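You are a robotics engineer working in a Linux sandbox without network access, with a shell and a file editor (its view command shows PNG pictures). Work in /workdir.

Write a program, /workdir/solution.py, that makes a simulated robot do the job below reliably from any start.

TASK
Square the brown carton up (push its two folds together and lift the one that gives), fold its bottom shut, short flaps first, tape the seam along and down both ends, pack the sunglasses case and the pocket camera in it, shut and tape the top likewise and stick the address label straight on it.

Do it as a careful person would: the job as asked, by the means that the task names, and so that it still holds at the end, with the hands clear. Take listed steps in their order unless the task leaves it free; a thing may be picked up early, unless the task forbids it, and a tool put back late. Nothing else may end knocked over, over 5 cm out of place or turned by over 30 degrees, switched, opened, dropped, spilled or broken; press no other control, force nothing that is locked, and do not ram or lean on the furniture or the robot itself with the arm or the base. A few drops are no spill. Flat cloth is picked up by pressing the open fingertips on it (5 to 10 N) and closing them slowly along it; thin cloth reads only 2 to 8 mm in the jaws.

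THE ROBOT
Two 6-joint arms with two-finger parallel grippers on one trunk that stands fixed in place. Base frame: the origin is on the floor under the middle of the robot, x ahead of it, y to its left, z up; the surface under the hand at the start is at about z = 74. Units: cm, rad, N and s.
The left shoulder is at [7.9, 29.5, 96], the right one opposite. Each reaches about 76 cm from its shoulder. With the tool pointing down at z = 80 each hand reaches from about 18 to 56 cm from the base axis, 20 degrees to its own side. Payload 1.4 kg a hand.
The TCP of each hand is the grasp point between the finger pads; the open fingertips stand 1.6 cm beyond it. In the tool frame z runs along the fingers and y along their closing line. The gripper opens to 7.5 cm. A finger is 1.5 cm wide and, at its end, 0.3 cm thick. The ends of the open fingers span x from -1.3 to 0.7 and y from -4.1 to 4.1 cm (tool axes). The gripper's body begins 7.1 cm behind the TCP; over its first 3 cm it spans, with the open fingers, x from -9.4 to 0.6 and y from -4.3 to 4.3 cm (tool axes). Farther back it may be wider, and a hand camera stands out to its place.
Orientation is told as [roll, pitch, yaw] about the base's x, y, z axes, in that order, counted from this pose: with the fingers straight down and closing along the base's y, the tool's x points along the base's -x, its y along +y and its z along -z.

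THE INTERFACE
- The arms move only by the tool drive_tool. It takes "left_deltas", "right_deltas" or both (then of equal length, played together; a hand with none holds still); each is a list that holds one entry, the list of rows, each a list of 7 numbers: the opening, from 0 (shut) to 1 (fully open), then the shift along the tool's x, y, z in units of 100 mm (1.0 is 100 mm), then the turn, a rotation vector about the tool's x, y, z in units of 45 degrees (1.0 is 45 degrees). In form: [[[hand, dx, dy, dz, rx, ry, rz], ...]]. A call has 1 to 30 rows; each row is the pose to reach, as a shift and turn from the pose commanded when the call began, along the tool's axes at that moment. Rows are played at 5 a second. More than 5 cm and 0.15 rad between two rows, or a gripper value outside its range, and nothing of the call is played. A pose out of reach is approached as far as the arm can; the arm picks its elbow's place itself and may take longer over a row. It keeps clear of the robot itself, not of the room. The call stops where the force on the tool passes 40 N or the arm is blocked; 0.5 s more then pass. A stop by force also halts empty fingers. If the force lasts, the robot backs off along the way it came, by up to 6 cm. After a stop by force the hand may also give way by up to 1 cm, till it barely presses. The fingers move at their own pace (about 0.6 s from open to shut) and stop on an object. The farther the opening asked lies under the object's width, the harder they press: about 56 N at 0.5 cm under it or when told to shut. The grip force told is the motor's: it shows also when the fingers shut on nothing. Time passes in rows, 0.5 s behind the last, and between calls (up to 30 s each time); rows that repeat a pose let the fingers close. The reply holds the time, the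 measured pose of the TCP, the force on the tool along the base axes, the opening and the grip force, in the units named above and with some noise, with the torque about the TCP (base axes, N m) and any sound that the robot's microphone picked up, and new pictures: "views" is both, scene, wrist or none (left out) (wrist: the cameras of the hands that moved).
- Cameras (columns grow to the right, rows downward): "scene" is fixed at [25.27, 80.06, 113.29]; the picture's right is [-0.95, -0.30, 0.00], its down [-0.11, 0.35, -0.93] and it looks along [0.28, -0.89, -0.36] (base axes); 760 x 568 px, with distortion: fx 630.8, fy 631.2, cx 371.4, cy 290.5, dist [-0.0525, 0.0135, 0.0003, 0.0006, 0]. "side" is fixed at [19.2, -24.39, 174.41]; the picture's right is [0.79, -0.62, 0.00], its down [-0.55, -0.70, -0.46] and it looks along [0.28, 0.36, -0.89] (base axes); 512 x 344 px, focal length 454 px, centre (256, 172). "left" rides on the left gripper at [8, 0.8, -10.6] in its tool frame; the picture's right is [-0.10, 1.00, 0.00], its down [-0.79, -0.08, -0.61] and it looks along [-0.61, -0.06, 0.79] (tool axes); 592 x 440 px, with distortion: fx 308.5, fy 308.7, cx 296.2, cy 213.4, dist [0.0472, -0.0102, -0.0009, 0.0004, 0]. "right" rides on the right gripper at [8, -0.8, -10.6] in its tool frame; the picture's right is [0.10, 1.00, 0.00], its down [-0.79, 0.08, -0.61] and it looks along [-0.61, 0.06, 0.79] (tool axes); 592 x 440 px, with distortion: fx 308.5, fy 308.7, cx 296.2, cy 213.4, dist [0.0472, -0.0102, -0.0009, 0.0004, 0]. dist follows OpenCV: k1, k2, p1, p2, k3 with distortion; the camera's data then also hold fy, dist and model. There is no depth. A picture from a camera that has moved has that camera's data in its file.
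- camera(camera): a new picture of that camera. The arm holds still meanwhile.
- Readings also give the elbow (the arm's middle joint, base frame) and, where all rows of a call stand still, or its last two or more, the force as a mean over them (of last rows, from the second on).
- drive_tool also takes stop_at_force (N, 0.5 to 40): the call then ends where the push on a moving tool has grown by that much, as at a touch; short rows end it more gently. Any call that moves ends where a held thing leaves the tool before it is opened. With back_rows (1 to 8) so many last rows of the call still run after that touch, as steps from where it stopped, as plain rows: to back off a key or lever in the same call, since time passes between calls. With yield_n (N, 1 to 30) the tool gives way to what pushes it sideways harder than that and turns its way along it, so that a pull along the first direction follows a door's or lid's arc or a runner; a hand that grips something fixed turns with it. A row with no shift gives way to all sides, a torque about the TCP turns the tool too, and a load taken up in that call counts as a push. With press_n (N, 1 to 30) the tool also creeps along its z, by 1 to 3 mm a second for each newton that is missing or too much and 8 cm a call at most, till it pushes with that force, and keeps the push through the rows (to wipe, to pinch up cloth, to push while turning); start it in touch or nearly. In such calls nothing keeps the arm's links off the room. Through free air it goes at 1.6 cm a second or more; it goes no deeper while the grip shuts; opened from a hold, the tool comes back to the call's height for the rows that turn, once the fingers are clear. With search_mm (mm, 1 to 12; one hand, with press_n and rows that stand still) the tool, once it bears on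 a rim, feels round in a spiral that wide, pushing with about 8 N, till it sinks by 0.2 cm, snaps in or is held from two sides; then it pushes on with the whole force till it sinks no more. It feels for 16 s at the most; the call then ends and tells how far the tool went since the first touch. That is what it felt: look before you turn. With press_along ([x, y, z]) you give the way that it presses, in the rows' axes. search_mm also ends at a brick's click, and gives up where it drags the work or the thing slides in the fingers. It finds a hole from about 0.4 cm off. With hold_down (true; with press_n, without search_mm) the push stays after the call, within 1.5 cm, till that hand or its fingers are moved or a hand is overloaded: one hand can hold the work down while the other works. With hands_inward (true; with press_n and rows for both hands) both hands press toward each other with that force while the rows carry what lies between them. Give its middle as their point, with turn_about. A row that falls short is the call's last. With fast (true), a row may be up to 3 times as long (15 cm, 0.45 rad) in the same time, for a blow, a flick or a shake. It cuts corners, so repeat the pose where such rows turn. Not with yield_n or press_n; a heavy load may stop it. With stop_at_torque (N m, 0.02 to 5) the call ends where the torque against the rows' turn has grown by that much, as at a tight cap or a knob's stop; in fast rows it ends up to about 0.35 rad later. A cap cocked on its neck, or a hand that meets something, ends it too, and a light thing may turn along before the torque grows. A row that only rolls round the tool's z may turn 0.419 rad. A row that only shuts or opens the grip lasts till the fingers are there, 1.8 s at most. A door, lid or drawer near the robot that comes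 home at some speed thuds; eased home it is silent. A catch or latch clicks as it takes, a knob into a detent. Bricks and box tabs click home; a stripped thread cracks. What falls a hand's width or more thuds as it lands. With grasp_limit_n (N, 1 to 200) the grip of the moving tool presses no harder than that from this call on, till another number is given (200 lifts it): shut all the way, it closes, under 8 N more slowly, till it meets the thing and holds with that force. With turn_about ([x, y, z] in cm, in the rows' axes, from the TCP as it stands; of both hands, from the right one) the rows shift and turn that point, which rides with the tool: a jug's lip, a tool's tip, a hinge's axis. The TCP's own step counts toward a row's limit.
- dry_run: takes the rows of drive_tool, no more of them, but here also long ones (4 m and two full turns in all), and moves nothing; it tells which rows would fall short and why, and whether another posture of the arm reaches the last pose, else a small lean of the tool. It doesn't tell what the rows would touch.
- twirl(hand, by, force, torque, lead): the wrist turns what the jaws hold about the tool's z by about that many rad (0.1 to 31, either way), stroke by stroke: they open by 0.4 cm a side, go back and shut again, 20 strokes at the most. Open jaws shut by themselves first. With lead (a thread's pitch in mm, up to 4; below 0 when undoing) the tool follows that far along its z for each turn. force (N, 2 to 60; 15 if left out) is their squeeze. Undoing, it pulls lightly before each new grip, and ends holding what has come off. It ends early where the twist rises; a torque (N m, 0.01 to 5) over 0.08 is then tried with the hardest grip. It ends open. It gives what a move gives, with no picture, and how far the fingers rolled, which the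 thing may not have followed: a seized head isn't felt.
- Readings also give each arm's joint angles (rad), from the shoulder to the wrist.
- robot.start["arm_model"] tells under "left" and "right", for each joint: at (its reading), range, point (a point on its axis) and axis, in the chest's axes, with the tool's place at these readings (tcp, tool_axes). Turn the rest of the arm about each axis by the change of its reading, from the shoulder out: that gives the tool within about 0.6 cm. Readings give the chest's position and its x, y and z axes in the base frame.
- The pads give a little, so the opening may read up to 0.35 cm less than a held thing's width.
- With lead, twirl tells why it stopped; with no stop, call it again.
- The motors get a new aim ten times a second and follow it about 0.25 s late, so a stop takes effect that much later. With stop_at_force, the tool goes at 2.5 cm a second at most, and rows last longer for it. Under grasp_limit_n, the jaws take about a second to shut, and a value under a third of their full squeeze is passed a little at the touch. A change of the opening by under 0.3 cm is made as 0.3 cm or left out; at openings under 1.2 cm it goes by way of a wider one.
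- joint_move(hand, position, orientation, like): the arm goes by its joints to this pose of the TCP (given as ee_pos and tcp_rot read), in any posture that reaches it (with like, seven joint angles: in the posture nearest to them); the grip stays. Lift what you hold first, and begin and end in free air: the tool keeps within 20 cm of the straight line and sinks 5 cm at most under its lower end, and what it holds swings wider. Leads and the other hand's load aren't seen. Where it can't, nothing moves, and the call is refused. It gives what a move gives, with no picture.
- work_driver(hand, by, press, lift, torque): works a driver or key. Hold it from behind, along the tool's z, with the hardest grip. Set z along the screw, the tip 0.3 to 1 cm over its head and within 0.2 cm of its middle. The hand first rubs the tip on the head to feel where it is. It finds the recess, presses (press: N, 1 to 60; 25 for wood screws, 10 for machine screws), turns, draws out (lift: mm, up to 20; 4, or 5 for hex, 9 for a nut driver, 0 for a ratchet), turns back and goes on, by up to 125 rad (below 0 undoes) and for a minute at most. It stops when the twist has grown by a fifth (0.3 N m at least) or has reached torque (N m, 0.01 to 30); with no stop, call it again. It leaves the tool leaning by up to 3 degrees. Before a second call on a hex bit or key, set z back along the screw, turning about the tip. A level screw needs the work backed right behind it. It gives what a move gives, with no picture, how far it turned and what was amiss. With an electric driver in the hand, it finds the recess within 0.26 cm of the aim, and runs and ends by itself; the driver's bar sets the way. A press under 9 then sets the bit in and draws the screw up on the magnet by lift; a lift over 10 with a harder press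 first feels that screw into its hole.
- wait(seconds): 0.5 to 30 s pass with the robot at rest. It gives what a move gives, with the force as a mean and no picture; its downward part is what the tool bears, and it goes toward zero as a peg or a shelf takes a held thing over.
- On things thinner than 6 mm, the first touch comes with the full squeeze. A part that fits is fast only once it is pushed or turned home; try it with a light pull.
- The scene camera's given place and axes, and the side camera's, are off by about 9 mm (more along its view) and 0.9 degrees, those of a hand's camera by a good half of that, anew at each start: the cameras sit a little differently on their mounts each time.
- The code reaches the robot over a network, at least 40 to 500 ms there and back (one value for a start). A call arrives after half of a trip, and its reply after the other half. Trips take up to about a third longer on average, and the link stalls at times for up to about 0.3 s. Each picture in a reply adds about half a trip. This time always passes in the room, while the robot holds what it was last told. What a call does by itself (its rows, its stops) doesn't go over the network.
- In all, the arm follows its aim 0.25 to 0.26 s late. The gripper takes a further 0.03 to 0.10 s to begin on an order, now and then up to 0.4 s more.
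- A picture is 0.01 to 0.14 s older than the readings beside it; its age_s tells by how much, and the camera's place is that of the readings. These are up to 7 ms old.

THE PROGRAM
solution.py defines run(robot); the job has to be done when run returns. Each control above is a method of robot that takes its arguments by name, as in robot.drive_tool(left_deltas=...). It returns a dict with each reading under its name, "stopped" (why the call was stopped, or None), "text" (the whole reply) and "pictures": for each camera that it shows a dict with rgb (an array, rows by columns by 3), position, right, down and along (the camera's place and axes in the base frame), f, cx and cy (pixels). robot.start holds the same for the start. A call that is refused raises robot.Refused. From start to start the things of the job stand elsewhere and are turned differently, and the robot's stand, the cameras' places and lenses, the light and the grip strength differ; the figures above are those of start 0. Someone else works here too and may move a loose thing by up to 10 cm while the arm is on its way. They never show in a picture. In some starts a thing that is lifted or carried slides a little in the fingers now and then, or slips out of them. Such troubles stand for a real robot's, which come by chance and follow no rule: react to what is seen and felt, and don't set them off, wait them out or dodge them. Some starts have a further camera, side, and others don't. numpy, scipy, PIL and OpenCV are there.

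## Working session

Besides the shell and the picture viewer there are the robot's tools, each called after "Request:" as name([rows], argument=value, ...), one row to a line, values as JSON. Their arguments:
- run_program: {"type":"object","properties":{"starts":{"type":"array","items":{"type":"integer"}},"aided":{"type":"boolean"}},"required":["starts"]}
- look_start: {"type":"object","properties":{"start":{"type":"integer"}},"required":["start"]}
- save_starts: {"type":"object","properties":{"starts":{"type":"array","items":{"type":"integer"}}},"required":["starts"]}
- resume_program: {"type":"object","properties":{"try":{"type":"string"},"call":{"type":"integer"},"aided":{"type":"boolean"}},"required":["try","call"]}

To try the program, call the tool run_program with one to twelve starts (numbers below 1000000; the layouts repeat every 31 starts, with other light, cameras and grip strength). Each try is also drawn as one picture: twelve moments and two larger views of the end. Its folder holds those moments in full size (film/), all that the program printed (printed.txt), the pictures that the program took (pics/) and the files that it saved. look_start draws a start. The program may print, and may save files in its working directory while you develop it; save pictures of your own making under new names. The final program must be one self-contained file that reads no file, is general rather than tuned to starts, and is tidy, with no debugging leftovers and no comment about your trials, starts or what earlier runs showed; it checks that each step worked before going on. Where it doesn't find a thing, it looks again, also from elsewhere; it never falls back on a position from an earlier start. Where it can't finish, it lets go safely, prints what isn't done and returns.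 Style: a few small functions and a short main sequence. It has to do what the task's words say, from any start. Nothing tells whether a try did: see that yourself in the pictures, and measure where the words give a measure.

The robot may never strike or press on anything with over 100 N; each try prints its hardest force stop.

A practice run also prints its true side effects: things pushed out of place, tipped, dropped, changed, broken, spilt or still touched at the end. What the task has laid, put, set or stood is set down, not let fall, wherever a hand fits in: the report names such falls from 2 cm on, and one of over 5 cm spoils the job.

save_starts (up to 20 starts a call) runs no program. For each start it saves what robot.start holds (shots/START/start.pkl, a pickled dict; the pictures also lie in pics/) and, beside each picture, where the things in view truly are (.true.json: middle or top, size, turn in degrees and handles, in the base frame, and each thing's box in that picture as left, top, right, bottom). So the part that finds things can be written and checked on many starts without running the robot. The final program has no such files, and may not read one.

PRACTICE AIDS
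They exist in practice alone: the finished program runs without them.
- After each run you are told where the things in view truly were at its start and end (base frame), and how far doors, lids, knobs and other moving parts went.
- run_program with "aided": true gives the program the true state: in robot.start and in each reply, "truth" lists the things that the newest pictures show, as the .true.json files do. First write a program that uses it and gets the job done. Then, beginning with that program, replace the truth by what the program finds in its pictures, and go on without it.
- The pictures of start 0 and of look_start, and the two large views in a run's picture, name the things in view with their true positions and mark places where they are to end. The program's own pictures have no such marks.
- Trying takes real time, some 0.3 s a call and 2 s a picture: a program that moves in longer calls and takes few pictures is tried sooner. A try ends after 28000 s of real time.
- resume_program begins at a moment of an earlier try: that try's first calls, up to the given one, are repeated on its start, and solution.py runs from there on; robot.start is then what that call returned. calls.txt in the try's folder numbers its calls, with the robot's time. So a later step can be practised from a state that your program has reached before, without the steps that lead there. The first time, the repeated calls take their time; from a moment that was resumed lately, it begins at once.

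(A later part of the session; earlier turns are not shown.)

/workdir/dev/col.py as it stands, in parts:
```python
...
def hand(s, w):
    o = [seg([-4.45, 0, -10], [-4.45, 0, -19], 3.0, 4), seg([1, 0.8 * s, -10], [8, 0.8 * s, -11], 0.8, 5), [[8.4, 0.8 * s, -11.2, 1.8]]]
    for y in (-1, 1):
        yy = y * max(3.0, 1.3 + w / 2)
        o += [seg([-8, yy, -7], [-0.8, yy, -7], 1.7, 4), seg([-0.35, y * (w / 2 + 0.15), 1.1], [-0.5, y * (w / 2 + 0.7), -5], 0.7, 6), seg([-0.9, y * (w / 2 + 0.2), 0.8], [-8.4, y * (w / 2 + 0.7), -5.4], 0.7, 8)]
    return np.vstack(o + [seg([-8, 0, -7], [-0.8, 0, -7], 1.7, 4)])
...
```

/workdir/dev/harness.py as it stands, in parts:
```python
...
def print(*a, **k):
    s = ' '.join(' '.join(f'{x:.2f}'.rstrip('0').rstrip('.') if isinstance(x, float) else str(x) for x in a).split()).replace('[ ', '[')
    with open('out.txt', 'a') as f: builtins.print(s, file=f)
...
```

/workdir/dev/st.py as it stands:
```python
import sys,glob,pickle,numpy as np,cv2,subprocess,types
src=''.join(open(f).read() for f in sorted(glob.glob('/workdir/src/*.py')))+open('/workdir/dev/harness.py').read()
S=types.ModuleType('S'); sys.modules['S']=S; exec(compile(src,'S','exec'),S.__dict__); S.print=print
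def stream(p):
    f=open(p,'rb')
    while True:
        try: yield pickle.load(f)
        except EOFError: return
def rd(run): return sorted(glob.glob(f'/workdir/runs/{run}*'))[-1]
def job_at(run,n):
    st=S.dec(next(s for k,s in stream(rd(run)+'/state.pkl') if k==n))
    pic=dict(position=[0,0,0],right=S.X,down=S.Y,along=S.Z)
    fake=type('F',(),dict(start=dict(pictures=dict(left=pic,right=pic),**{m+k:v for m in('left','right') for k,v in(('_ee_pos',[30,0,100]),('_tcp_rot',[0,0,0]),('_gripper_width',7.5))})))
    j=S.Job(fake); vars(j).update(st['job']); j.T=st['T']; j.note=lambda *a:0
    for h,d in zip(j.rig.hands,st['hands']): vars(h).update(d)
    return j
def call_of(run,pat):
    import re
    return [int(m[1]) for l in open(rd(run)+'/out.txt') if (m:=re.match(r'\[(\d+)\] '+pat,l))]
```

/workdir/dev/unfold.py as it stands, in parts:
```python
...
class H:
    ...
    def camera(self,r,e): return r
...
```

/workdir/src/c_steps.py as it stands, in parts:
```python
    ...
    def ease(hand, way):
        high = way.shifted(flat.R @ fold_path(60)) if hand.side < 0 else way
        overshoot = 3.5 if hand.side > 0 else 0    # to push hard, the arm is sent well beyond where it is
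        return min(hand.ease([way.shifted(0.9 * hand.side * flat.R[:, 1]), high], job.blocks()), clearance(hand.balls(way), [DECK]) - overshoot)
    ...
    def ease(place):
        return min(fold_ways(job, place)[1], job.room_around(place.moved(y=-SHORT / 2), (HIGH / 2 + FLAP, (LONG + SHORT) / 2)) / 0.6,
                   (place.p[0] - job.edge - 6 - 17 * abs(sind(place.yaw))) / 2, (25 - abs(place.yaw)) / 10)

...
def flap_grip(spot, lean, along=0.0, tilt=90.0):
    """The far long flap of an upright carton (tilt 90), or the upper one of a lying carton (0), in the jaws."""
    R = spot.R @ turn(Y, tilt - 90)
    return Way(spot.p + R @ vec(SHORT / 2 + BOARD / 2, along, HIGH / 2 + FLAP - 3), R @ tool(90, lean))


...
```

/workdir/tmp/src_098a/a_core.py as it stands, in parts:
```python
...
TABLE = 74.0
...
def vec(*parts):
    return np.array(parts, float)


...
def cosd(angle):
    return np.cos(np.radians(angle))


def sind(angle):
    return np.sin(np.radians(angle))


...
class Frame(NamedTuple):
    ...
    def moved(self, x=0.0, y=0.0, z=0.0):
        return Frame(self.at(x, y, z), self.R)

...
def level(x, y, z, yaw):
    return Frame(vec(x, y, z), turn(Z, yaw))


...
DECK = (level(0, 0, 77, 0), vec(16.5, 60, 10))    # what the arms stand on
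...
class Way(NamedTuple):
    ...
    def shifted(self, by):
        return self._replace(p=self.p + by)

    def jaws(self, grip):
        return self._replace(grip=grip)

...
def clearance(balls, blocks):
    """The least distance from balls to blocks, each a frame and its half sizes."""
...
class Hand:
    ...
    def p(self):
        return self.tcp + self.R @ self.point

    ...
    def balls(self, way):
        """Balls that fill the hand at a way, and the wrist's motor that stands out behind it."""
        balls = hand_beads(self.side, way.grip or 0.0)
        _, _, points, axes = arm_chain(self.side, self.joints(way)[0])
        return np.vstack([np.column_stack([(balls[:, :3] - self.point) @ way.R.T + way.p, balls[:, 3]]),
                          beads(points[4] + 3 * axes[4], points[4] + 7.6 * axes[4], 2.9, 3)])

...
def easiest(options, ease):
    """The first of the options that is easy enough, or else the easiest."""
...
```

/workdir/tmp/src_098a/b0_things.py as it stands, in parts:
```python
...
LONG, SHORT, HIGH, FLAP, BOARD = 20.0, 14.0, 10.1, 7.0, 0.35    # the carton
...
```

```bash
cd /workdir; dev/pm 102_start413 0.45 6 84-230; cp tmp/m.png tmp/m1.png;  dev/pm 102_start411 0.45 6 84-200; for r in 413 411 407; do echo $r; awk 'NR>=70 && NR<=190{if($4=="camera") printf "C%s ", $1; else printf "%s", substr($4,1,1)}' runs/102_start$r/calls.txt; echo; done; sed -n '341,$p' src/a_core.py | grep -v '^$'
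```

```text
16
12
413
C70 ddddddddwC80 C81 dddddddddddddddwC98 C99 dddddddddddddddddddddwddddwC127 C128 ddddwdddddddwC142 C143 ddddwdddddddwC157 C158 ddddwdddddddwC172 C173 ddddwdddddddwC187 C188 dd
411
C70 ddddddddwC80 C81 ddddddddddddddwC97 C98 ddddddddwC108 C109 dddddddddddddddwC126 C127 dddddddddddddddddddddddddddddwC158 C159 dddddddddddddwddddwC179 C180 ddddwddddd
407
C70 ddddddddwC80 C81 ddddddddddddddwC97 C98 ddddddddddddddddddddddddddddddwC130 C131 dddddddddddddwddddwC151 C152 ddddwddddddwC165 C166 ddddwwwddddddwC181 C182 dwC185 ddddd
class Rig:
    """Both arms, moved along ways."""
    def __init__(self, robot):
        self.robot, self.heard, self.moves = robot, "", 0
        self.left, self.right = self.hands = Hand(self, "left", 1), Hand(self, "right", -1)
    def call(self, name, **arguments):
        try:
            reply = getattr(self.robot, name)(**arguments)
        except self.robot.Refused as refusal:
            raise Trouble(str(refusal)) from refusal
        self.heard += f" {reply.get('heard') or ''}"
        if "left_ee_pos" in reply:
            for hand in self.hands:
                hand.read(reply)
        return reply
    def has_heard(self, sound):
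        """Whether there was such a sound since this was last asked."""
        heard, self.heard = self.heard, ""
        return sound in heard
    def move(self, plans, step=3.5, hold=0, steer=0.0, firmly=False, by_joints=False, **options):
        """Play each hand's ways together. With steer, that share of the miss is made up for from then on."""
        plans = {hand: [ways] if isinstance(ways, Way) else ways for hand, ways in plans.items()}
        rows = {hand: [] for hand in plans}
        for k in range(max(map(len, plans.values()))):
            goals = {hand: ways[min(k, len(ways) - 1)] for hand, ways in plans.items()}
            goals = {hand: way.jaws(hand.way.grip) if way.grip is None else way for hand, way in goals.items()}
            count = max(hand.rows_needed(hand.way, goal, step, by_joints) for hand, goal in goals.items())
            for hand, goal in goals.items():
                rows[hand] += [hand.between(hand.way, goal, (i + 1) / count, by_joints) for i in range(count)]
                hand.way = goal
        went = self.play({hand: ways + ways[-1:] * hold for hand, ways in rows.items()}, options)
        for hand in plans:
            hand.bias = np.clip(hand.bias + steer * hand.miss(firmly), -3, 3)
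        return went
    def play(self, rows, options):
        """Tells whether all rows were in reach."""
        rows = {hand: self.within_limits(hand, ways) for hand, ways in rows.items()}
        length, self.moves = max(map(len, rows.values())), self.moves + 1
        for first in range(0, length, 30):
            parts = {hand: (poses + poses[-1:] * length)[first:min(first + 30, length)] for hand, poses in rows.items()}
            reply = self.call("drive_tool", **{hand.name + "_deltas": hand.send(part) for hand, part in parts.items()}, **options)
            fell_short = re.search(r"out of reach.*?row (\d+)", reply["text"])
            for hand, part in parts.items():
                if reply["stopped"] or fell_short:
                    hand.resync()
                if fell_short and not reply["stopped"]:
                    hand.sent = part[int(fell_short[1]) - 1][:2]
            expect(not reply["stopped"], reply["stopped"])
            if fell_short:
                return False
        return True
    @staticmethod
    def within_limits(hand, ways):
        """The poses to send for these ways, with more put in where a step would be too long."""
        poses, (p0, R0) = [], hand.sent
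        for way in ways:
            p, R = hand.command(way)
            swing = rotvec(R0.T @ R)
            count = int(max(norm(p - p0) / 4.8, norm(swing) / 0.145)) + 1
            poses += [(p0 + (p - p0) * i / count, R0 @ matrix(swing * i / count), way.grip) for i in range(1, count + 1)]
            p0, R0 = p, R
        return poses
    def settle(self, goals, within=0.2, tries=3, firmly=False, **options):
        """Go to the ways and correct until the readings agree with them."""
        for _ in range(tries):
            if not self.move(goals, hold=1, steer=0.8, firmly=firmly, **options):
                return False
            if all(norm(hand.miss(firmly)) < within for hand in goals):
                break
        return True
    def travel(self, plans, must_arrive=True):
        """A long way through free air."""
        if all(norm(way.p - hand.way.p) + norm(way.R - hand.way.R) < 0.01 and way.grip == hand.way.grip for hand, way in plans.items()):
            return
        for hand in plans:
            hand.bias = ZERO
        expect(self.move(plans, by_joints=True) or not must_arrive, "an arm fell short of its way")
        for hand in plans:
            if not hand.load and (norm(hand.miss()) > 1 or norm(rotvec(hand.R.T @ hand.way.R)) > 0.05):
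                self.call("wait", seconds=1)
                hand.resync()
def easiest(options, ease):
    """The first of the options that is easy enough, or else the easiest."""
    best, best_ease = None, -np.inf
    for option in options:
        value = ease(*option)
        if value > best_ease:
            best, best_ease = option, value
        if value >= 1:
            break
    return best
```

View /workdir/tmp/m1.png

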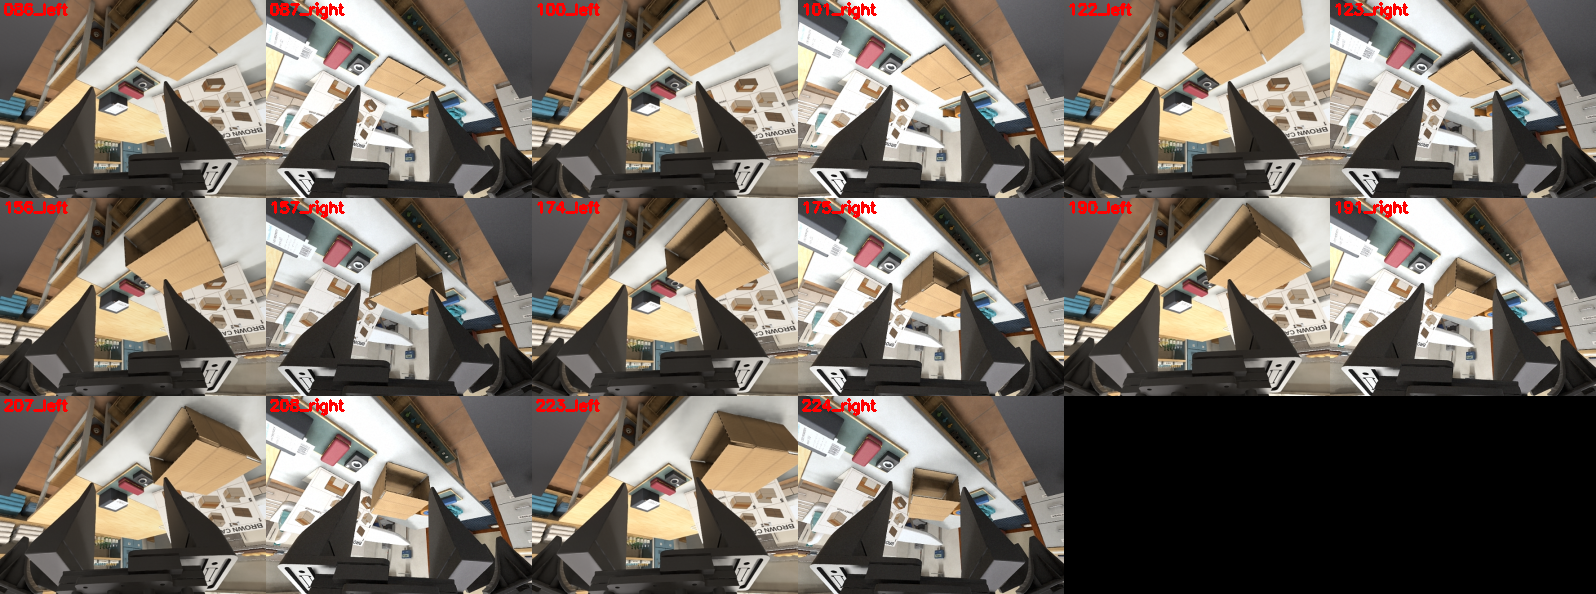

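View /workdir/tmp/m.png

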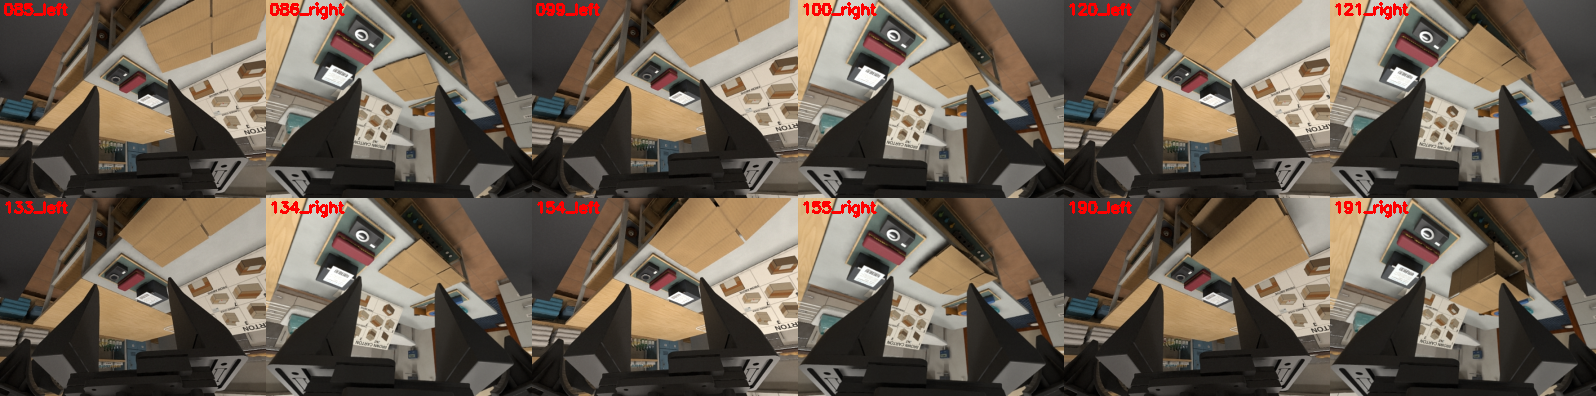

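```bash
cd /workdir && cat > solution.py <<'E'
def run(robot):
    print([l for l in robot.start["text"].split("\n") if "ee_pos" in l or "contact" in l or "joint an" in l or "stop" in l or "width" in l])
    for c in ("scene","left","right"):
        robot.camera(camera=c)
E
cp solution.py dev/peek.py; sed -n 82,90p runs/102_start411/calls.txt; sed -n 128,134p runs/102_start413/calls.txt; ls runs/102_start411 dev/replay; head -30 dev/replay
```

```text
82 126.3 s drive_tool
83 128.2 s drive_tool
84 131.0 s drive_tool
85 133.7 s drive_tool
86 136.4 s drive_tool
87 138.7 s drive_tool
88 139.9 s drive_tool
89 141.4 s drive_tool
90 142.6 s drive_tool
128 249.0 s camera
129 254.4 s drive_tool
130 256.3 s drive_tool
131 257.9 s drive_tool
132 261.9 s drive_tool
133 263.2 s wait
134 264.7 s drive_tool
dev/replay

runs/102_start411:
calls.txt
film
film.png
pics
printed.txt
solution.py
#!/usr/bin/env python3
# replay run: feeds a dev run's recorded replies to solution.py, as a smoke test
import sys,glob,pickle,json,runpy,cv2,numpy as np,time
d=glob.glob('/workdir/runs/'+sys.argv[1])[0]; R={}
f=open(d+'/replies.pkl','rb')
while True:
    try: k,r=pickle.load(f); r.pop('truth',0); R[k]=r
    except EOFError: break
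def pic(p): return dict(json.load(open(p[:-4]+'.json')),rgb=cv2.imread(p)[:,:,::-1])
P=sorted(glob.glob(d+'/pics/*.png')); first=[p for p in P if p.split('/')[-1].startswith('000')]; P=[p for p in P if p not in first]
class Robot:
    class Refused(Exception): pass
    n=0; start=pickle.load(open(f"/workdir/shots/{d.split('start')[-1]}/start.pkl",'rb'))
    def __getattr__(s,name):
        def call(**kw):
            s.n+=1
            while s.n in R and (name=='camera')==('left_ee_pos' in R[s.n]):
                print('out of step at',s.n,name)
                if name!='camera': s.n-=1; return s.last
                s.n+=1
            if s.n not in R: raise s.Refused('end of record')
            r=dict(R[s.n])
            if name=='camera': r['pictures']={kw['camera']:pic(P.pop(0))}
            else: s.last=r
            return r
        return call
r=Robot(); runpy.run_path('/workdir/solution.py')['run'](r); print(r.n,'of',len(R))
```

Request:
resume_program(try="102_start413", call=131)

```text
start 413: the program ran to its end; ended at 260 s after 3 calls; force stops 0; side effects: parcel back bottom is still touched; picture: runs/103_start413/film.png
truly, at the start (base frame, cm): brown carton middle [53.3, 24.8, 74.2], turned -79.0 degrees; sunglasses case middle [56.9, -15.1, 77.1], turned -179.0 degrees; brown carton inside top [48.9, 24.0, 81.3], turned -79.0 degrees; pocket camera middle [56.8, -6.8, 76.9], turned -179.0 degrees; address label middle [57.1, -26.9, 82.7], turned -179.0 degrees; brown carton left bottom flap middle [44.6, 26.3, 74.8], turned to 0.0 degrees (shut 90.0, open 0.0); brown carton front bottom flap middle [44.8, 23.2, 74.2], turned to 0.0 degrees (shut 90.0, open 0.0); brown carton back bottom flap middle [47.4, 9.5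, 75.1], turned to 0.0 degrees (shut 90.0, open 0.0); label feeder middle [57.2, -29.5, 78.9], turned -179.0 degrees; brown carton right bottom flap middle [48.3, 6.6, 74.4], turned to -0.0 degrees (shut 90.0, open 0.0); brown carton left wall middle [52.7, 27.8, 74.8], turned to 2.0 degrees (shut 90.0, open 0.0); brown carton back wall middle [55.8, 11.1, 75.1], turned to 178.0 degrees (shut 90.0, open 0.0); brown carton right wall middle [56.4, 8.1, 74.4], turned to 2.0 degrees (shut 90.0, open 0.0); lost property board middle [57.0, -19.6, 74.6], turned -179.0 degrees; brown carton left top flap middle [60.8, 29.3, 74.8], turned to 0.0 degrees (shut 90.0, open 0.0)
truly, at the end (base frame, cm): brown carton middle [50.7, 13.3, 74.3], turned -82.0 degrees; sunglasses case middle [56.9, -15.1, 77.1], turned -179.0 degrees; brown carton inside top [46.0, 12.7, 81.4], turned -82.0 degrees; pocket camera middle [56.8, -6.8, 76.9], turned -179.0 degrees; address label middle [57.1, -26.9, 82.7], turned -179.0 degrees; brown carton back bottom flap middle [40.9, 18.5, 86.4], turned to 8.1 degrees (shut 90.0, open 0.0); brown carton back wall middle [49.4, 19.6, 87.1], turned to 62.8 degrees (shut 90.0, open 0.0); brown carton left bottom flap middle [40.5, 25.5, 80.4], turned to -1.4 degrees (shut 90.0, open 0.0); brown carton right bottom flap middle [43.2, 5.3, 80.6], turned to -0.0 degrees (shut 90.0, open 0.0); brown carton front bottom flap middle [42.1, 12.1, 74.2], turned to 1.6 degrees (shut 90.0, open 0.0); brown carton left wall middle [48.7, 26.5, 80.6], turned to 117.2 degrees (shut 90.0, open 0.0); brown carton right wall middle [51.4, 6.4, 80.8], turned to 117.2 degrees (shut 90.0, open 0.0); brown carton back top flap middle [58.0, 20.8, 87.4], turned to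 0.0 degrees (shut 90.0, open 0.0); brown carton left top flap middle [56.8, 27.6, 80.9], turned to 1.2 degrees (shut 90.0, open 0.0); brown carton right top flap middle [59.6, 7.5, 81.0], turned to -0.0 degrees (shut 90.0, open 0.0); brown carton front top flap middle [59.2, 14.5, 74.6], turned to 0.0 degrees (shut 90.0, open 0.0)
truly, parts that move: brown carton left bottom flap turns from 90 (shut) to 0 (open) degrees: 0 at the start, -1.4 to 0 on the way, -1.4 at the end; brown carton front bottom flap turns from 90 (shut) to 0 (open) degrees: 0 at the start, 0 to 1.6 on the way, 1.6 at the end; brown carton back bottom flap turns from 90 (shut) to 0 (open) degrees: 0 at the start, 0 to 8.1 on the way, 8.1 at the end; brown carton right bottom flap turns from 90 (shut) to 0 (open) degrees: -0 at the start, -0 to -0 on the way, -0 at the end; brown carton left wall turns from 90 (shut) to 0 (open) degrees: 2 at the start, 2 to 135 on the way, 117.2 at the end; brown carton back wall turns from 90 (shut) to 0 (open) degrees: 178 at the start, 45 to 178 on the way, 62.8 at the end; brown carton right wall turns from 90 (shut) to 0 (open) degrees: 2 at the start, 2 to 135 on the way, 117.2 at the end; brown carton left top flap turns from 90 (shut) to 0 (open) degrees: 0 at the start, 0 to 1.3 on the way, 1.2 at the end
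['left_ee_pos: [26.78, 36.06, 108.43]', 'left_contact_force: [0.2, -0.3, 0.0]', 'left_gripper_width: 7.46', 'left_joint angles: [-0.265, -0.333, 0.0, 1.682, 1.377, 1.592, -0.012]', 'right_ee_pos: [36.84, 15.26, 90.46]', 'right_contact_force: [-0.7, -1.2, 2.9]', 'right_gripper_width: 5.45', 'right_joint angles: [1.049, 0.77, 0.0, 2.196, -1.379, 1.562, -1.335]']
```

Request:
resume_program(try="102_start411", call=86)

```text
start 411: the program ran to its end; ended at 137 s after 3 calls; force stops 0; side effects: parcel is still touched; parcel right is still touched; parcel back is still touched; parcel left is still touched; picture: runs/104_start411/film.png
truly, at the start (base frame, cm): brown carton middle [53.0, 26.6, 74.2], turned -109.0 degrees; sunglasses case middle [49.9, -12.1, 77.1], turned -88.0 degrees; brown carton inside top [48.8, 28.0, 81.3], turned -109.0 degrees; pocket camera middle [41.6, -12.4, 76.9], turned -88.0 degrees; address label middle [61.7, -11.8, 82.7], turned -88.0 degrees; brown carton back bottom flap middle [40.3, 16.1, 75.1], turned to 0.0 degrees (shut 90.0, open 0.0); brown carton back wall middle [48.5, 13.3, 75.1], turned to 178.0 degrees (shut 90.0, open 0.0); brown carton front bottom flap middle [44.8, 29.3, 74.2], turned to 0.0 degrees (shut 90.0, open 0.0); brown carton left bottom flap middle [46.2, 32.1, 74.8], turned to 0.0 degrees (shut 90.0, open 0.0); brown carton right top flap middle [55.4, 7.8, 74.4], turned to -0.0 degrees (shut 90.0, open 0.0); brown carton back top flap middle [56.7, 10.6, 75.1], turned to 0.0 degrees (shut 90.0, open 0.0); brown carton left wall middle [54.0, 29.4, 74.8], turned to 2.0 degrees (shut 90.0, open 0.0); brown carton front top flap middle [61.2, 23.8, 74.2], turned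 to 0.0 degrees (shut 90.0, open 0.0); brown carton left top flap middle [61.8, 26.8, 74.8], turned to 0.0 degrees (shut 90.0, open 0.0)
truly, at the end (base frame, cm): brown carton middle [46.4, 25.9, 74.2], turned -100.0 degrees; sunglasses case middle [49.9, -12.1, 77.1], turned -88.0 degrees; brown carton inside top [42.0, 26.7, 81.4], turned -100.0 degrees; pocket camera middle [41.6, -12.4, 76.9], turned -88.0 degrees; address label middle [61.7, -11.8, 82.7], turned -88.0 degrees; brown carton left wall middle [47.0, 28.9, 74.9], turned to 2.0 degrees (shut 90.0, open 0.0); brown carton right wall middle [43.4, 9.2, 74.4], turned to 2.0 degrees (shut 90.0, open 0.0); brown carton left bottom flap middle [38.8, 30.3, 74.9], turned to 0.0 degrees (shut 90.0, open 0.0); brown carton right bottom flap middle [35.3, 10.6, 74.4], turned to -0.0 degrees (shut 90.0, open 0.0); brown carton back wall middle [44.0, 12.1, 75.0], turned to 178.0 degrees (shut 90.0, open 0.0); brown carton left top flap middle [55.1, 27.4, 74.9], turned to 0.0 degrees (shut 90.0, open 0.0); tape gun board middle [54.7, 47.2, 74.6], turned -91.0 degrees; brown carton right top flap middle [51.5, 7.7, 74.4], turned to -0.0 degrees (shut 90.0, open 0.0); brown carton front bottom flap middle [37.9, 27.4, 74.2], turned to 0.0 degrees (shut 90.0, open 0.0); brown carton back bottom flap middle [35.5, 13.7, 75.0], turned to 0.0 degrees (shut 90.0, open 0.0); blue tape gun middle [54.0, 47.2, 78.1], turned -1.0 degrees
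truly, parts that move: brown carton back bottom flap turns from 90 (shut) to 0 (open) degrees: 0 at the start, 0 to 0 on the way, 0 at the end; brown carton back wall turns from 90 (shut) to 0 (open) degrees: 178 at the start, 178 to 178 on the way, 178 at the end; brown carton front bottom flap turns from 90 (shut) to 0 (open) degrees: 0 at the start, 0 to 0 on the way, 0 at the end; brown carton left bottom flap turns from 90 (shut) to 0 (open) degrees: 0 at the start, 0 to 0 on the way, 0 at the end; brown carton right top flap turns from 90 (shut) to 0 (open) degrees: -0 at the start, -0 to -0 on the way, -0 at the end; brown carton back top flap turns from 90 (shut) to 0 (open) degrees: 0 at the start, 0 to 0 on the way, 0 at the end; brown carton left wall turns from 90 (shut) to 0 (open) degrees: 2 at the start, 2 to 2 on the way, 2 at the end; brown carton front top flap turns from 90 (shut) to 0 (open) degrees: 0 at the start, 0 to 0 on the way, 0 at the end
['left_ee_pos: [47.44, 36.37, 76.15]', 'left_contact_force: [2.3, 10.5, 6.2]', 'left_gripper_width: 0.71', 'left_joint angles: [-0.272, 0.991, 0.0, 1.278, 0.918, 1.157, -0.415]', 'right_ee_pos: [41.06, 1.29, 75.84]', 'right_contact_force: [-0.7, -7.6, 0.8]', 'right_gripper_width: 1.24', 'right_joint angles: [0.614, 0.833, 0.0, 1.6, 0.375, 1.429, 0.757]']
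```

```bash
cd /workdir && cp tmp/solution_102.py solution.py; cat > dev/pk <<'E'
#!/usr/bin/env python3
import glob,cv2,sys,numpy as np
rows=[]
for d in sys.argv[1:]:
    fs=sorted(glob.glob(f'/workdir/runs/{d}_start*/pics/*.png'))
    rows.append(np.hstack([cv2.resize(cv2.imread([f for f in fs if c in f][-1]),(560,418),interpolation=cv2.INTER_AREA) for c in ('scene','left','right')]))
cv2.imwrite('/workdir/tmp/m.png',np.vstack(rows))
E
chmod +x dev/pk; dev/pk 103 104
```

```text
(no output)
```

View /workdir/tmp/m.png

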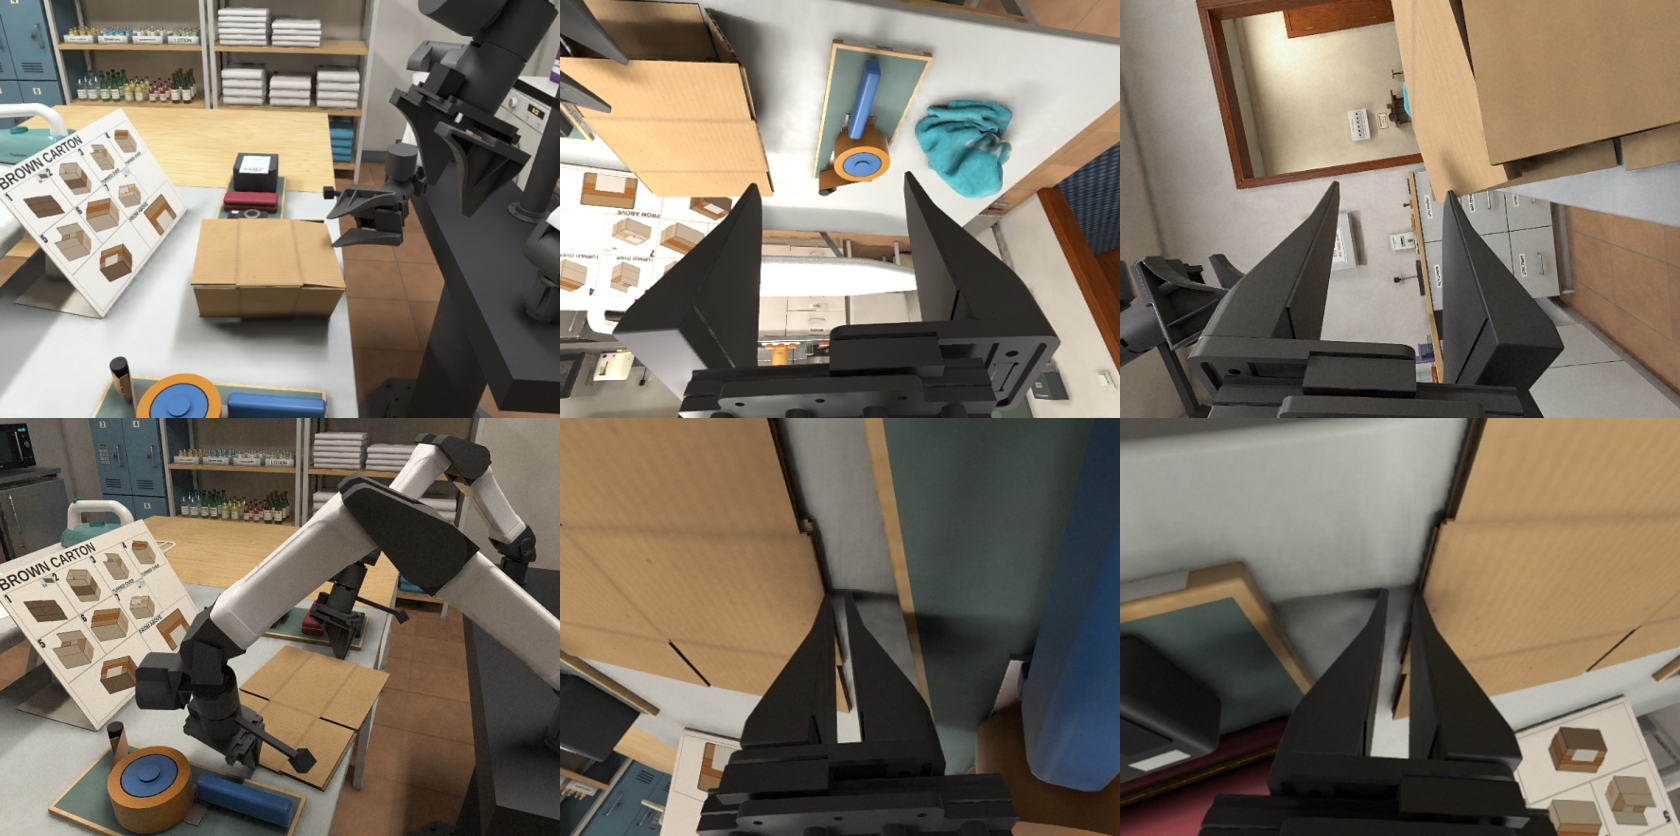

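```bash
cd /workdir && cp dev/peek.py solution.py; grep -h "STOP stopped.*force" runs/0[6-9]*/out.txt | grep -o "(.* hand).*at [0-9]* N" | awk '{print $1,$(NF-1)}' | sort | uniq -c | tr '\n' ';'; grep "passed its limit" runs/09[4-8]*/printed.txt | sed 's/the force on the tool passed its limit//; s/(the readings.*//' 
cat > dev/k3.py <<'E'
import sys; sys.path.insert(0,'dev')
from st import *
from S import *
import itertools,re,builtins
from multiprocessing import Pool
def one(f):
    run=f[5:-8]; out=[]
    ns=call_of(run,'at flap')
    for n in ns[:1]+ns[1:][-1:]:
        job=job_at(run,n); hand,tube,spot=job.rig.right,job.carton,job.spot; foot=FLAP if job.done<5 else .5
        middle = tube.moved(0, -SHORT * cosd(job.opened), SHORT * (sind(job.opened) - 0.5) + BOARD)
        res=[]
        for mode in (0,1,2):
            def path(lean, along, first):
                ways = [flap_grip(middle, lean, along, 0)._replace(R=flap_grip(middle, lean, along, first).R)]
                for tilt in np.linspace(first, 90, 5):
                    share = (tilt - first) / (90 - first)
                    x, y, _ = middle.p + share * (spot.p - middle.p)
                    z = TABLE + (HIGH / 2 + foot) * sind(tilt) + (SHORT / 2 + BOARD) * cosd(tilt) + 2 * min(1, 4 * share)
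                    ways.append(flap_grip(level(x, y, z, tube.yaw + share * (spot.yaw - tube.yaw)), lean, along, tilt))
                ways[1] = ways[1]._replace(p=ways[0].p + 3.5 * Z)
                return [ways[0].shifted([-5 * ways[0].R[:, 2], tube.R@vec(-5,-1,0), tube.R@vec(-5,0,0)][mode])] + ways
            options = [(lean, along, first) for first in (15, 25, 35) for lean in (40, 30, 50, 60) for along in (0, -3, 3)]
            o=easiest(options, lambda *option: hand.ease(path(*option))); P=path(*o)
            res.append(f'{o}{hand.ease(P):.1f}/{clearance(hand.balls(P[0].jaws(6)),[DECK]):.1f}'.replace(' ',''))
        out.append(f'{run[4:]} {foot} {tube.p[:2].round()}{tube.yaw:.0f} '+' '.join(res))
    return out
fs=[f for r in ('086','089','091') for f in sorted(glob.glob(f'runs/{r}_*/out.txt'))]
L=[l for o in Pool(4).map(one,fs) for l in o]
builtins.print(len(L)); builtins.print('\n'.join(l for l in L if l.count('(40,0,15)1.0')<3))
E
OMP_NUM_THREADS=1 python3 dev/k3.py; grep -n "^DECK" src/*.py
```

```text
      3 (left 40;      1 (left 43;      1 (left 44;      1 (left 45;      1 (left 46;      1 (left 47;      1 (left 48;      1 (left 53;      8 (right 40;      1 (right 48;runs/094_start209/printed.txt:square_up: stopped in row 7 (right hand):  at 40 N 
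runs/095_start196/printed.txt:square_up: stopped in row 7 (right hand):  at 40 N 
runs/096_start214/printed.txt:square_up: stopped in row 7 (right hand):  at 40 N 
runs/096_start214/printed.txt:square_up: stopped in row 6 (right hand):  at 40 N 
runs/097_start272/printed.txt:square_up: stopped in row 6 (right hand):  at 40 N 
runs/097_start278/printed.txt:square_up: stopped in row 6 (left hand):  at 54 N 
runs/098_start260/printed.txt:square_up: stopped in row 6 (right hand):  at 40 N 
60
start115 7.0 [34. 11.]-18 (40,0,35)1.0/2.0 (40,0,35)1.0/-0.3 (40,0,35)1.0/-0.3
start115 0.5 [44.  3.]1 (40,3,15)1.0/1.4 (40,0,25)1.0/1.5 (40,0,25)1.0/1.5
start116 0.5 [46.  5.]0 (40,3,15)1.0/3.4 (40,3,15)1.0/1.9 (40,0,15)1.0/1.9
start117 7.0 [38. 10.]5 (40,0,25)1.0/1.1 (40,0,35)1.0/0.8 (40,0,35)1.0/0.8
start117 0.5 [45.  3.]-0 (40,3,15)1.0/1.6 (30,0,15)1.0/0.3 (30,0,15)1.0/0.3
start118 7.0 [31.  3.]-6 (40,0,35)1.0/1.0 (40,0,35)1.0/-1.2 (40,0,35)1.0/-1.2
start118 0.5 [44.  3.]-0 (40,3,15)1.0/1.2 (40,0,25)1.0/1.4 (40,0,25)1.0/1.4
start124 0.5 [37.  8.]2 (40,0,25)1.0/0.9 (40,0,35)1.0/0.8 (40,0,35)1.0/0.8
start125 7.0 [34.  2.]6 (40,3,35)1.0/2.3 (40,0,35)1.0/-0.3 (40,0,35)1.0/-0.3
start125 0.5 [41.  3.]-6 (40,0,25)1.0/1.8 (40,0,25)1.0/-0.1 (40,0,25)1.0/-0.1
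start127 7.0 [42. 10.]-6 (40,0,15)1.0/0.0 (40,0,25)1.0/0.5 (40,0,25)1.0/0.5
start127 0.5 [41.  4.]1 (40,3,15)1.0/-0.1 (40,0,25)1.0/0.2 (40,0,25)1.0/0.2
start128 7.0 [43. 13.]7 (40,-3,15)1.0/1.0 (40,-3,25)1.0/1.3 (40,-3,25)1.0/1.3
start128 0.5 [44. 13.]-1 (40,0,15)1.0/0.9 (40,0,25)1.0/1.3 (40,0,25)1.0/1.3
start129 7.0 [44. 14.]-7 (40,0,15)1.0/1.3 (40,3,15)1.0/0.3 (40,3,15)1.0/0.4
start129 0.5 [41.  5.]1 (40,0,25)1.0/2.1 (40,0,25)1.0/-0.0 (40,0,25)1.0/-0.0
start132 7.0 [43. 14.]-8 (60,0,15)1.0/1.4 (60,0,25)1.0/1.0 (60,0,25)1.0/1.1
start132 0.5 [47. 12.]0 (60,3,15)1.0/5.3 (60,3,15)1.0/3.1 (50,-3,15)1.0/2.9
start133 7.0 [39.  6.]-9 (40,0,25)1.0/1.0 (40,0,35)1.0/0.8 (40,0,35)1.0/0.8
start133 0.5 [44.  3.]0 (40,3,15)1.0/1.3 (40,0,25)1.0/1.4 (40,0,25)1.0/1.4
start135 7.0 [43. 13.]-0 (40,0,15)1.0/0.4 (40,0,25)1.0/1.0 (40,0,25)1.0/1.0
start135 0.5 [44.  6.]-2 (40,0,15)1.0/0.8 (40,0,25)1.0/1.3 (40,0,25)1.0/1.3
start137 7.0 [42. 14.]1 (40,0,15)1.0/0.2 (40,0,25)1.0/0.7 (40,0,25)1.0/0.7
start137 0.5 [44.  6.]-3 (40,0,15)1.0/1.0 (40,0,25)1.0/1.3 (40,0,25)1.0/1.4
start138 7.0 [37.  8.]-3 (40,0,25)1.0/0.9 (40,0,35)1.0/0.5 (40,0,35)1.0/0.6
start139 7.0 [42. -0.]-3 (30,0,15)1.0/-0.0 (40,0,25)1.0/0.3 (40,0,25)1.0/0.4
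start139 0.5 [44.  3.]0 (40,3,15)1.0/1.3 (40,0,25)1.0/1.4 (40,0,25)1.0/1.4
start140 7.0 [46. -1.]-3 (30,0,15)1.0/2.6 (30,0,15)1.0/1.5 (30,0,15)1.0/1.6
start140 0.5 [44.  3.]-0 (40,3,15)1.0/1.5 (40,0,25)1.0/1.5 (40,0,25)1.0/1.5
start141 7.0 [35. 10.]-1 (40,0,35)1.0/2.5 (40,0,35)1.0/-0.3 (40,0,35)1.0/-0.3
start141 0.5 [43.  9.]1 (40,0,15)1.0/0.8 (40,0,25)1.0/1.2 (40,0,25)1.0/1.2
start142 7.0 [51.  3.]0 (40,3,15)1.0/5.5 (40,3,15)1.0/4.0 (40,3,15)1.0/4.0
start142 0.5 [46.  2.]0 (40,3,15)1.0/3.1 (40,3,15)1.0/1.6 (40,3,15)1.0/1.6
start143 7.0 [34.  8.]-6 (40,0,35)1.0/2.0 (40,0,35)1.0/-0.4 (40,0,35)1.0/-0.3
start143 0.5 [41.  4.]0 (40,3,15)1.0/-0.1 (40,0,25)1.0/0.1 (40,0,25)1.0/0.1
start144 7.0 [47.  0.]10 (40,3,25)1.0/5.3 (40,3,25)1.0/2.8 (40,0,25)1.0/3.1
start144 0.5 [44.  3.]-1 (40,3,15)1.0/1.3 (40,0,25)1.0/1.4 (40,0,25)1.0/1.4
start145 7.0 [44. 11.]3 (40,0,15)1.0/1.7 (40,-3,15)1.0/0.2 (40,0,25)1.0/1.5
start145 0.5 [38.  7.]0 (40,0,25)1.0/1.1 (40,0,35)1.0/0.8 (40,0,35)1.0/0.8
start146 7.0 [34. 11.]-19 (40,0,35)1.0/2.0 (40,0,35)1.0/-0.3 (40,0,35)1.0/-0.3
start146 0.5 [44.  2.]1 (40,3,15)1.0/1.2 (40,0,25)1.0/1.4 (40,0,25)1.0/1.4
start147 7.0 [44. 11.]0 (40,0,15)1.0/1.5 (40,0,25)1.0/1.5 (60,3,15)1.0/0.4
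start147 0.5 [46.  5.]1 (40,3,15)1.0/3.1 (40,3,15)1.0/1.6 (40,0,15)1.0/1.6
start149 7.0 [30.  4.]-2 (40,0,35)1.0/1.0 (40,0,35)1.0/-1.2 (40,0,35)1.0/-1.2
start149 0.5 [44.  3.]-0 (40,3,15)1.0/1.1 (40,0,25)1.0/1.4 (40,0,25)1.0/1.4
start150 7.0 [29.  7.]3 (40,0,35)1.0/1.0 (40,0,35)1.0/-1.2 (40,0,35)1.0/-1.2
start150 0.5 [38.  7.]-0 (40,0,25)1.0/0.9 (40,0,35)1.0/0.8 (40,0,35)1.0/0.8
start155 7.0 [44. 13.]2 (40,0,15)1.0/1.5 (40,0,25)1.0/1.5 (60,3,15)1.0/0.3
start180 7.0 [32.  4.]-3 (40,0,35)1.0/1.4 (40,0,35)1.0/-0.9 (40,0,35)1.0/-0.9
start180 0.5 [44.  3.]0 (40,3,15)1.0/1.2 (40,0,25)1.0/1.4 (40,0,25)1.0/1.4
start181 7.0 [33. 10.]-2 (40,0,35)1.0/1.8 (40,0,35)1.0/-0.9 (40,0,35)1.0/-0.8
start181 0.5 [44.  9.]-1 (40,0,15)1.0/1.1 (40,0,25)1.0/1.4 (40,0,25)1.0/1.4
start186 7.0 [45. 13.]2 (40,0,15)1.0/1.7 (40,-3,15)1.0/0.2 (50,0,15)1.0/0.2
src/a_core.py:128:DECK = (level(0, 0, 77, 0), vec(16.5, 60, 10))    # what the arms stand on
```

Request:
resume_program(try="102_start411", call=87)

```text
start 411: the program ran to its end; ended at 139 s after 3 calls; force stops 1, the hardest at 87 N; side effects: parcel left top is still touched; picture: runs/105_start411/film.png
truly, at the start (base frame, cm): brown carton middle [53.0, 26.6, 74.2], turned -109.0 degrees; sunglasses case middle [49.9, -12.1, 77.1], turned -88.0 degrees; brown carton inside top [48.8, 28.0, 81.3], turned -109.0 degrees; pocket camera middle [41.6, -12.4, 76.9], turned -88.0 degrees; address label middle [61.7, -11.8, 82.7], turned -88.0 degrees; brown carton back bottom flap middle [40.3, 16.1, 75.1], turned to 0.0 degrees (shut 90.0, open 0.0); brown carton back wall middle [48.5, 13.3, 75.1], turned to 178.0 degrees (shut 90.0, open 0.0); brown carton front bottom flap middle [44.8, 29.3,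 74.2], turned to 0.0 degrees (shut 90.0, open 0.0); brown carton left bottom flap middle [46.2, 32.1, 74.8], turned to 0.0 degrees (shut 90.0, open 0.0); brown carton right top flap middle [55.4, 7.8, 74.4], turned to -0.0 degrees (shut 90.0, open 0.0); brown carton back top flap middle [56.7, 10.6, 75.1], turned to 0.0 degrees (shut 90.0, open 0.0); brown carton left wall middle [54.0, 29.4, 74.8], turned to 2.0 degrees (shut 90.0, open 0.0); brown carton front top flap middle [61.2, 23.8, 74.2], turned to 0.0 degrees (shut 90.0, open 0.0); brown carton left top flap middle [61.8, 26.8, 74.8], turned to 0.0 degrees (shut 90.0, open 0.0)
truly, at the end (base frame, cm): brown carton middle [38.9, 20.4, 74.2], turned -84.0 degrees; sunglasses case middle [49.9, -12.2, 77.1], turned -88.0 degrees; brown carton inside top [34.5, 20.0, 81.3], turned -84.0 degrees; pocket camera middle [41.6, -12.4, 76.9], turned -88.0 degrees; address label middle [61.7, -11.8, 82.7], turned -88.0 degrees; brown carton back wall middle [40.4, 6.5, 75.1], turned to 178.0 degrees (shut 90.0, open 0.0); brown carton left top flap middle [46.8, 24.3, 74.8], turned to 0.4 degrees (shut 90.0, open 0.0); brown carton back top flap middle [48.9, 7.4, 75.0], turned to 0.2 degrees (shut 90.0, open 0.0); brown carton left wall middle [38.6, 23.4, 74.8], turned to 2.0 degrees (shut 90.0, open 0.0); brown carton front top flap middle [47.5, 21.3, 74.2], turned to 0.0 degrees (shut 90.0, open 0.0); brown carton back bottom flap middle [31.8, 5.6, 75.1], turned to 0.0 degrees (shut 90.0, open 0.0); brown carton left bottom flap middle [30.4, 22.6, 74.8], turned to 0.0 degrees (shut 90.0, open 0.0); brown carton front bottom flap middle [30.3, 19.5, 74.2], turned to 0.0 degrees (shut 90.0, open 0.0); tape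 gun board middle [54.7, 47.2, 74.6], turned -91.0 degrees; blue tape gun middle [54.0, 47.2, 78.1], turned -1.0 degrees; lost property board middle [54.4, -12.0, 74.6], turned -88.0 degrees
truly, parts that move: brown carton back bottom flap turns from 90 (shut) to 0 (open) degrees: 0 at the start, 0 to 0 on the way, 0 at the end; brown carton back wall turns from 90 (shut) to 0 (open) degrees: 178 at the start, 178 to 178 on the way, 178 at the end; brown carton front bottom flap turns from 90 (shut) to 0 (open) degrees: 0 at the start, 0 to 0 on the way, 0 at the end; brown carton left bottom flap turns from 90 (shut) to 0 (open) degrees: 0 at the start, 0 to 0 on the way, 0 at the end; brown carton right top flap turns from 90 (shut) to 0 (open) degrees: -0 at the start, -0 to -0 on the way, -0 at the end; brown carton back top flap turns from 90 (shut) to 0 (open) degrees: 0 at the start, 0 to 0.2 on the way, 0.2 at the end; brown carton left wall turns from 90 (shut) to 0 (open) degrees: 2 at the start, 2 to 2 on the way, 2 at the end; brown carton front top flap turns from 90 (shut) to 0 (open) degrees: 0 at the start, 0 to 0 on the way, 0 at the end
['left_ee_pos: [45.27, 31.56, 76.57]', 'left_contact_force: [2.2, 1.1, 0.9]', 'left_gripper_width: 0.78', 'left_joint angles: [-0.222, 1.002, 0.0, 1.311, 0.993, 1.03, -0.389]', 'right_ee_pos: [42.25, 7.17, 80.88]', 'right_contact_force: [0.0, 0.9, -0.1]', 'right_gripper_width: 1.33', 'right_joint angles: [0.667, 0.785, 0.0, 1.539, 0.29, 1.346, 0.794]', 'stops so far: 1, the hardest at 87 N', 'stopped in row 8 (left hand): the force on the tool passed its limit at 87 N (the readings are from after the stop); the commanded pose is now the measured one']
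```

```bash
cd /workdir && cp tmp/solution_102.py solution.py; dev/pk 105
```

```text
(no output)
```

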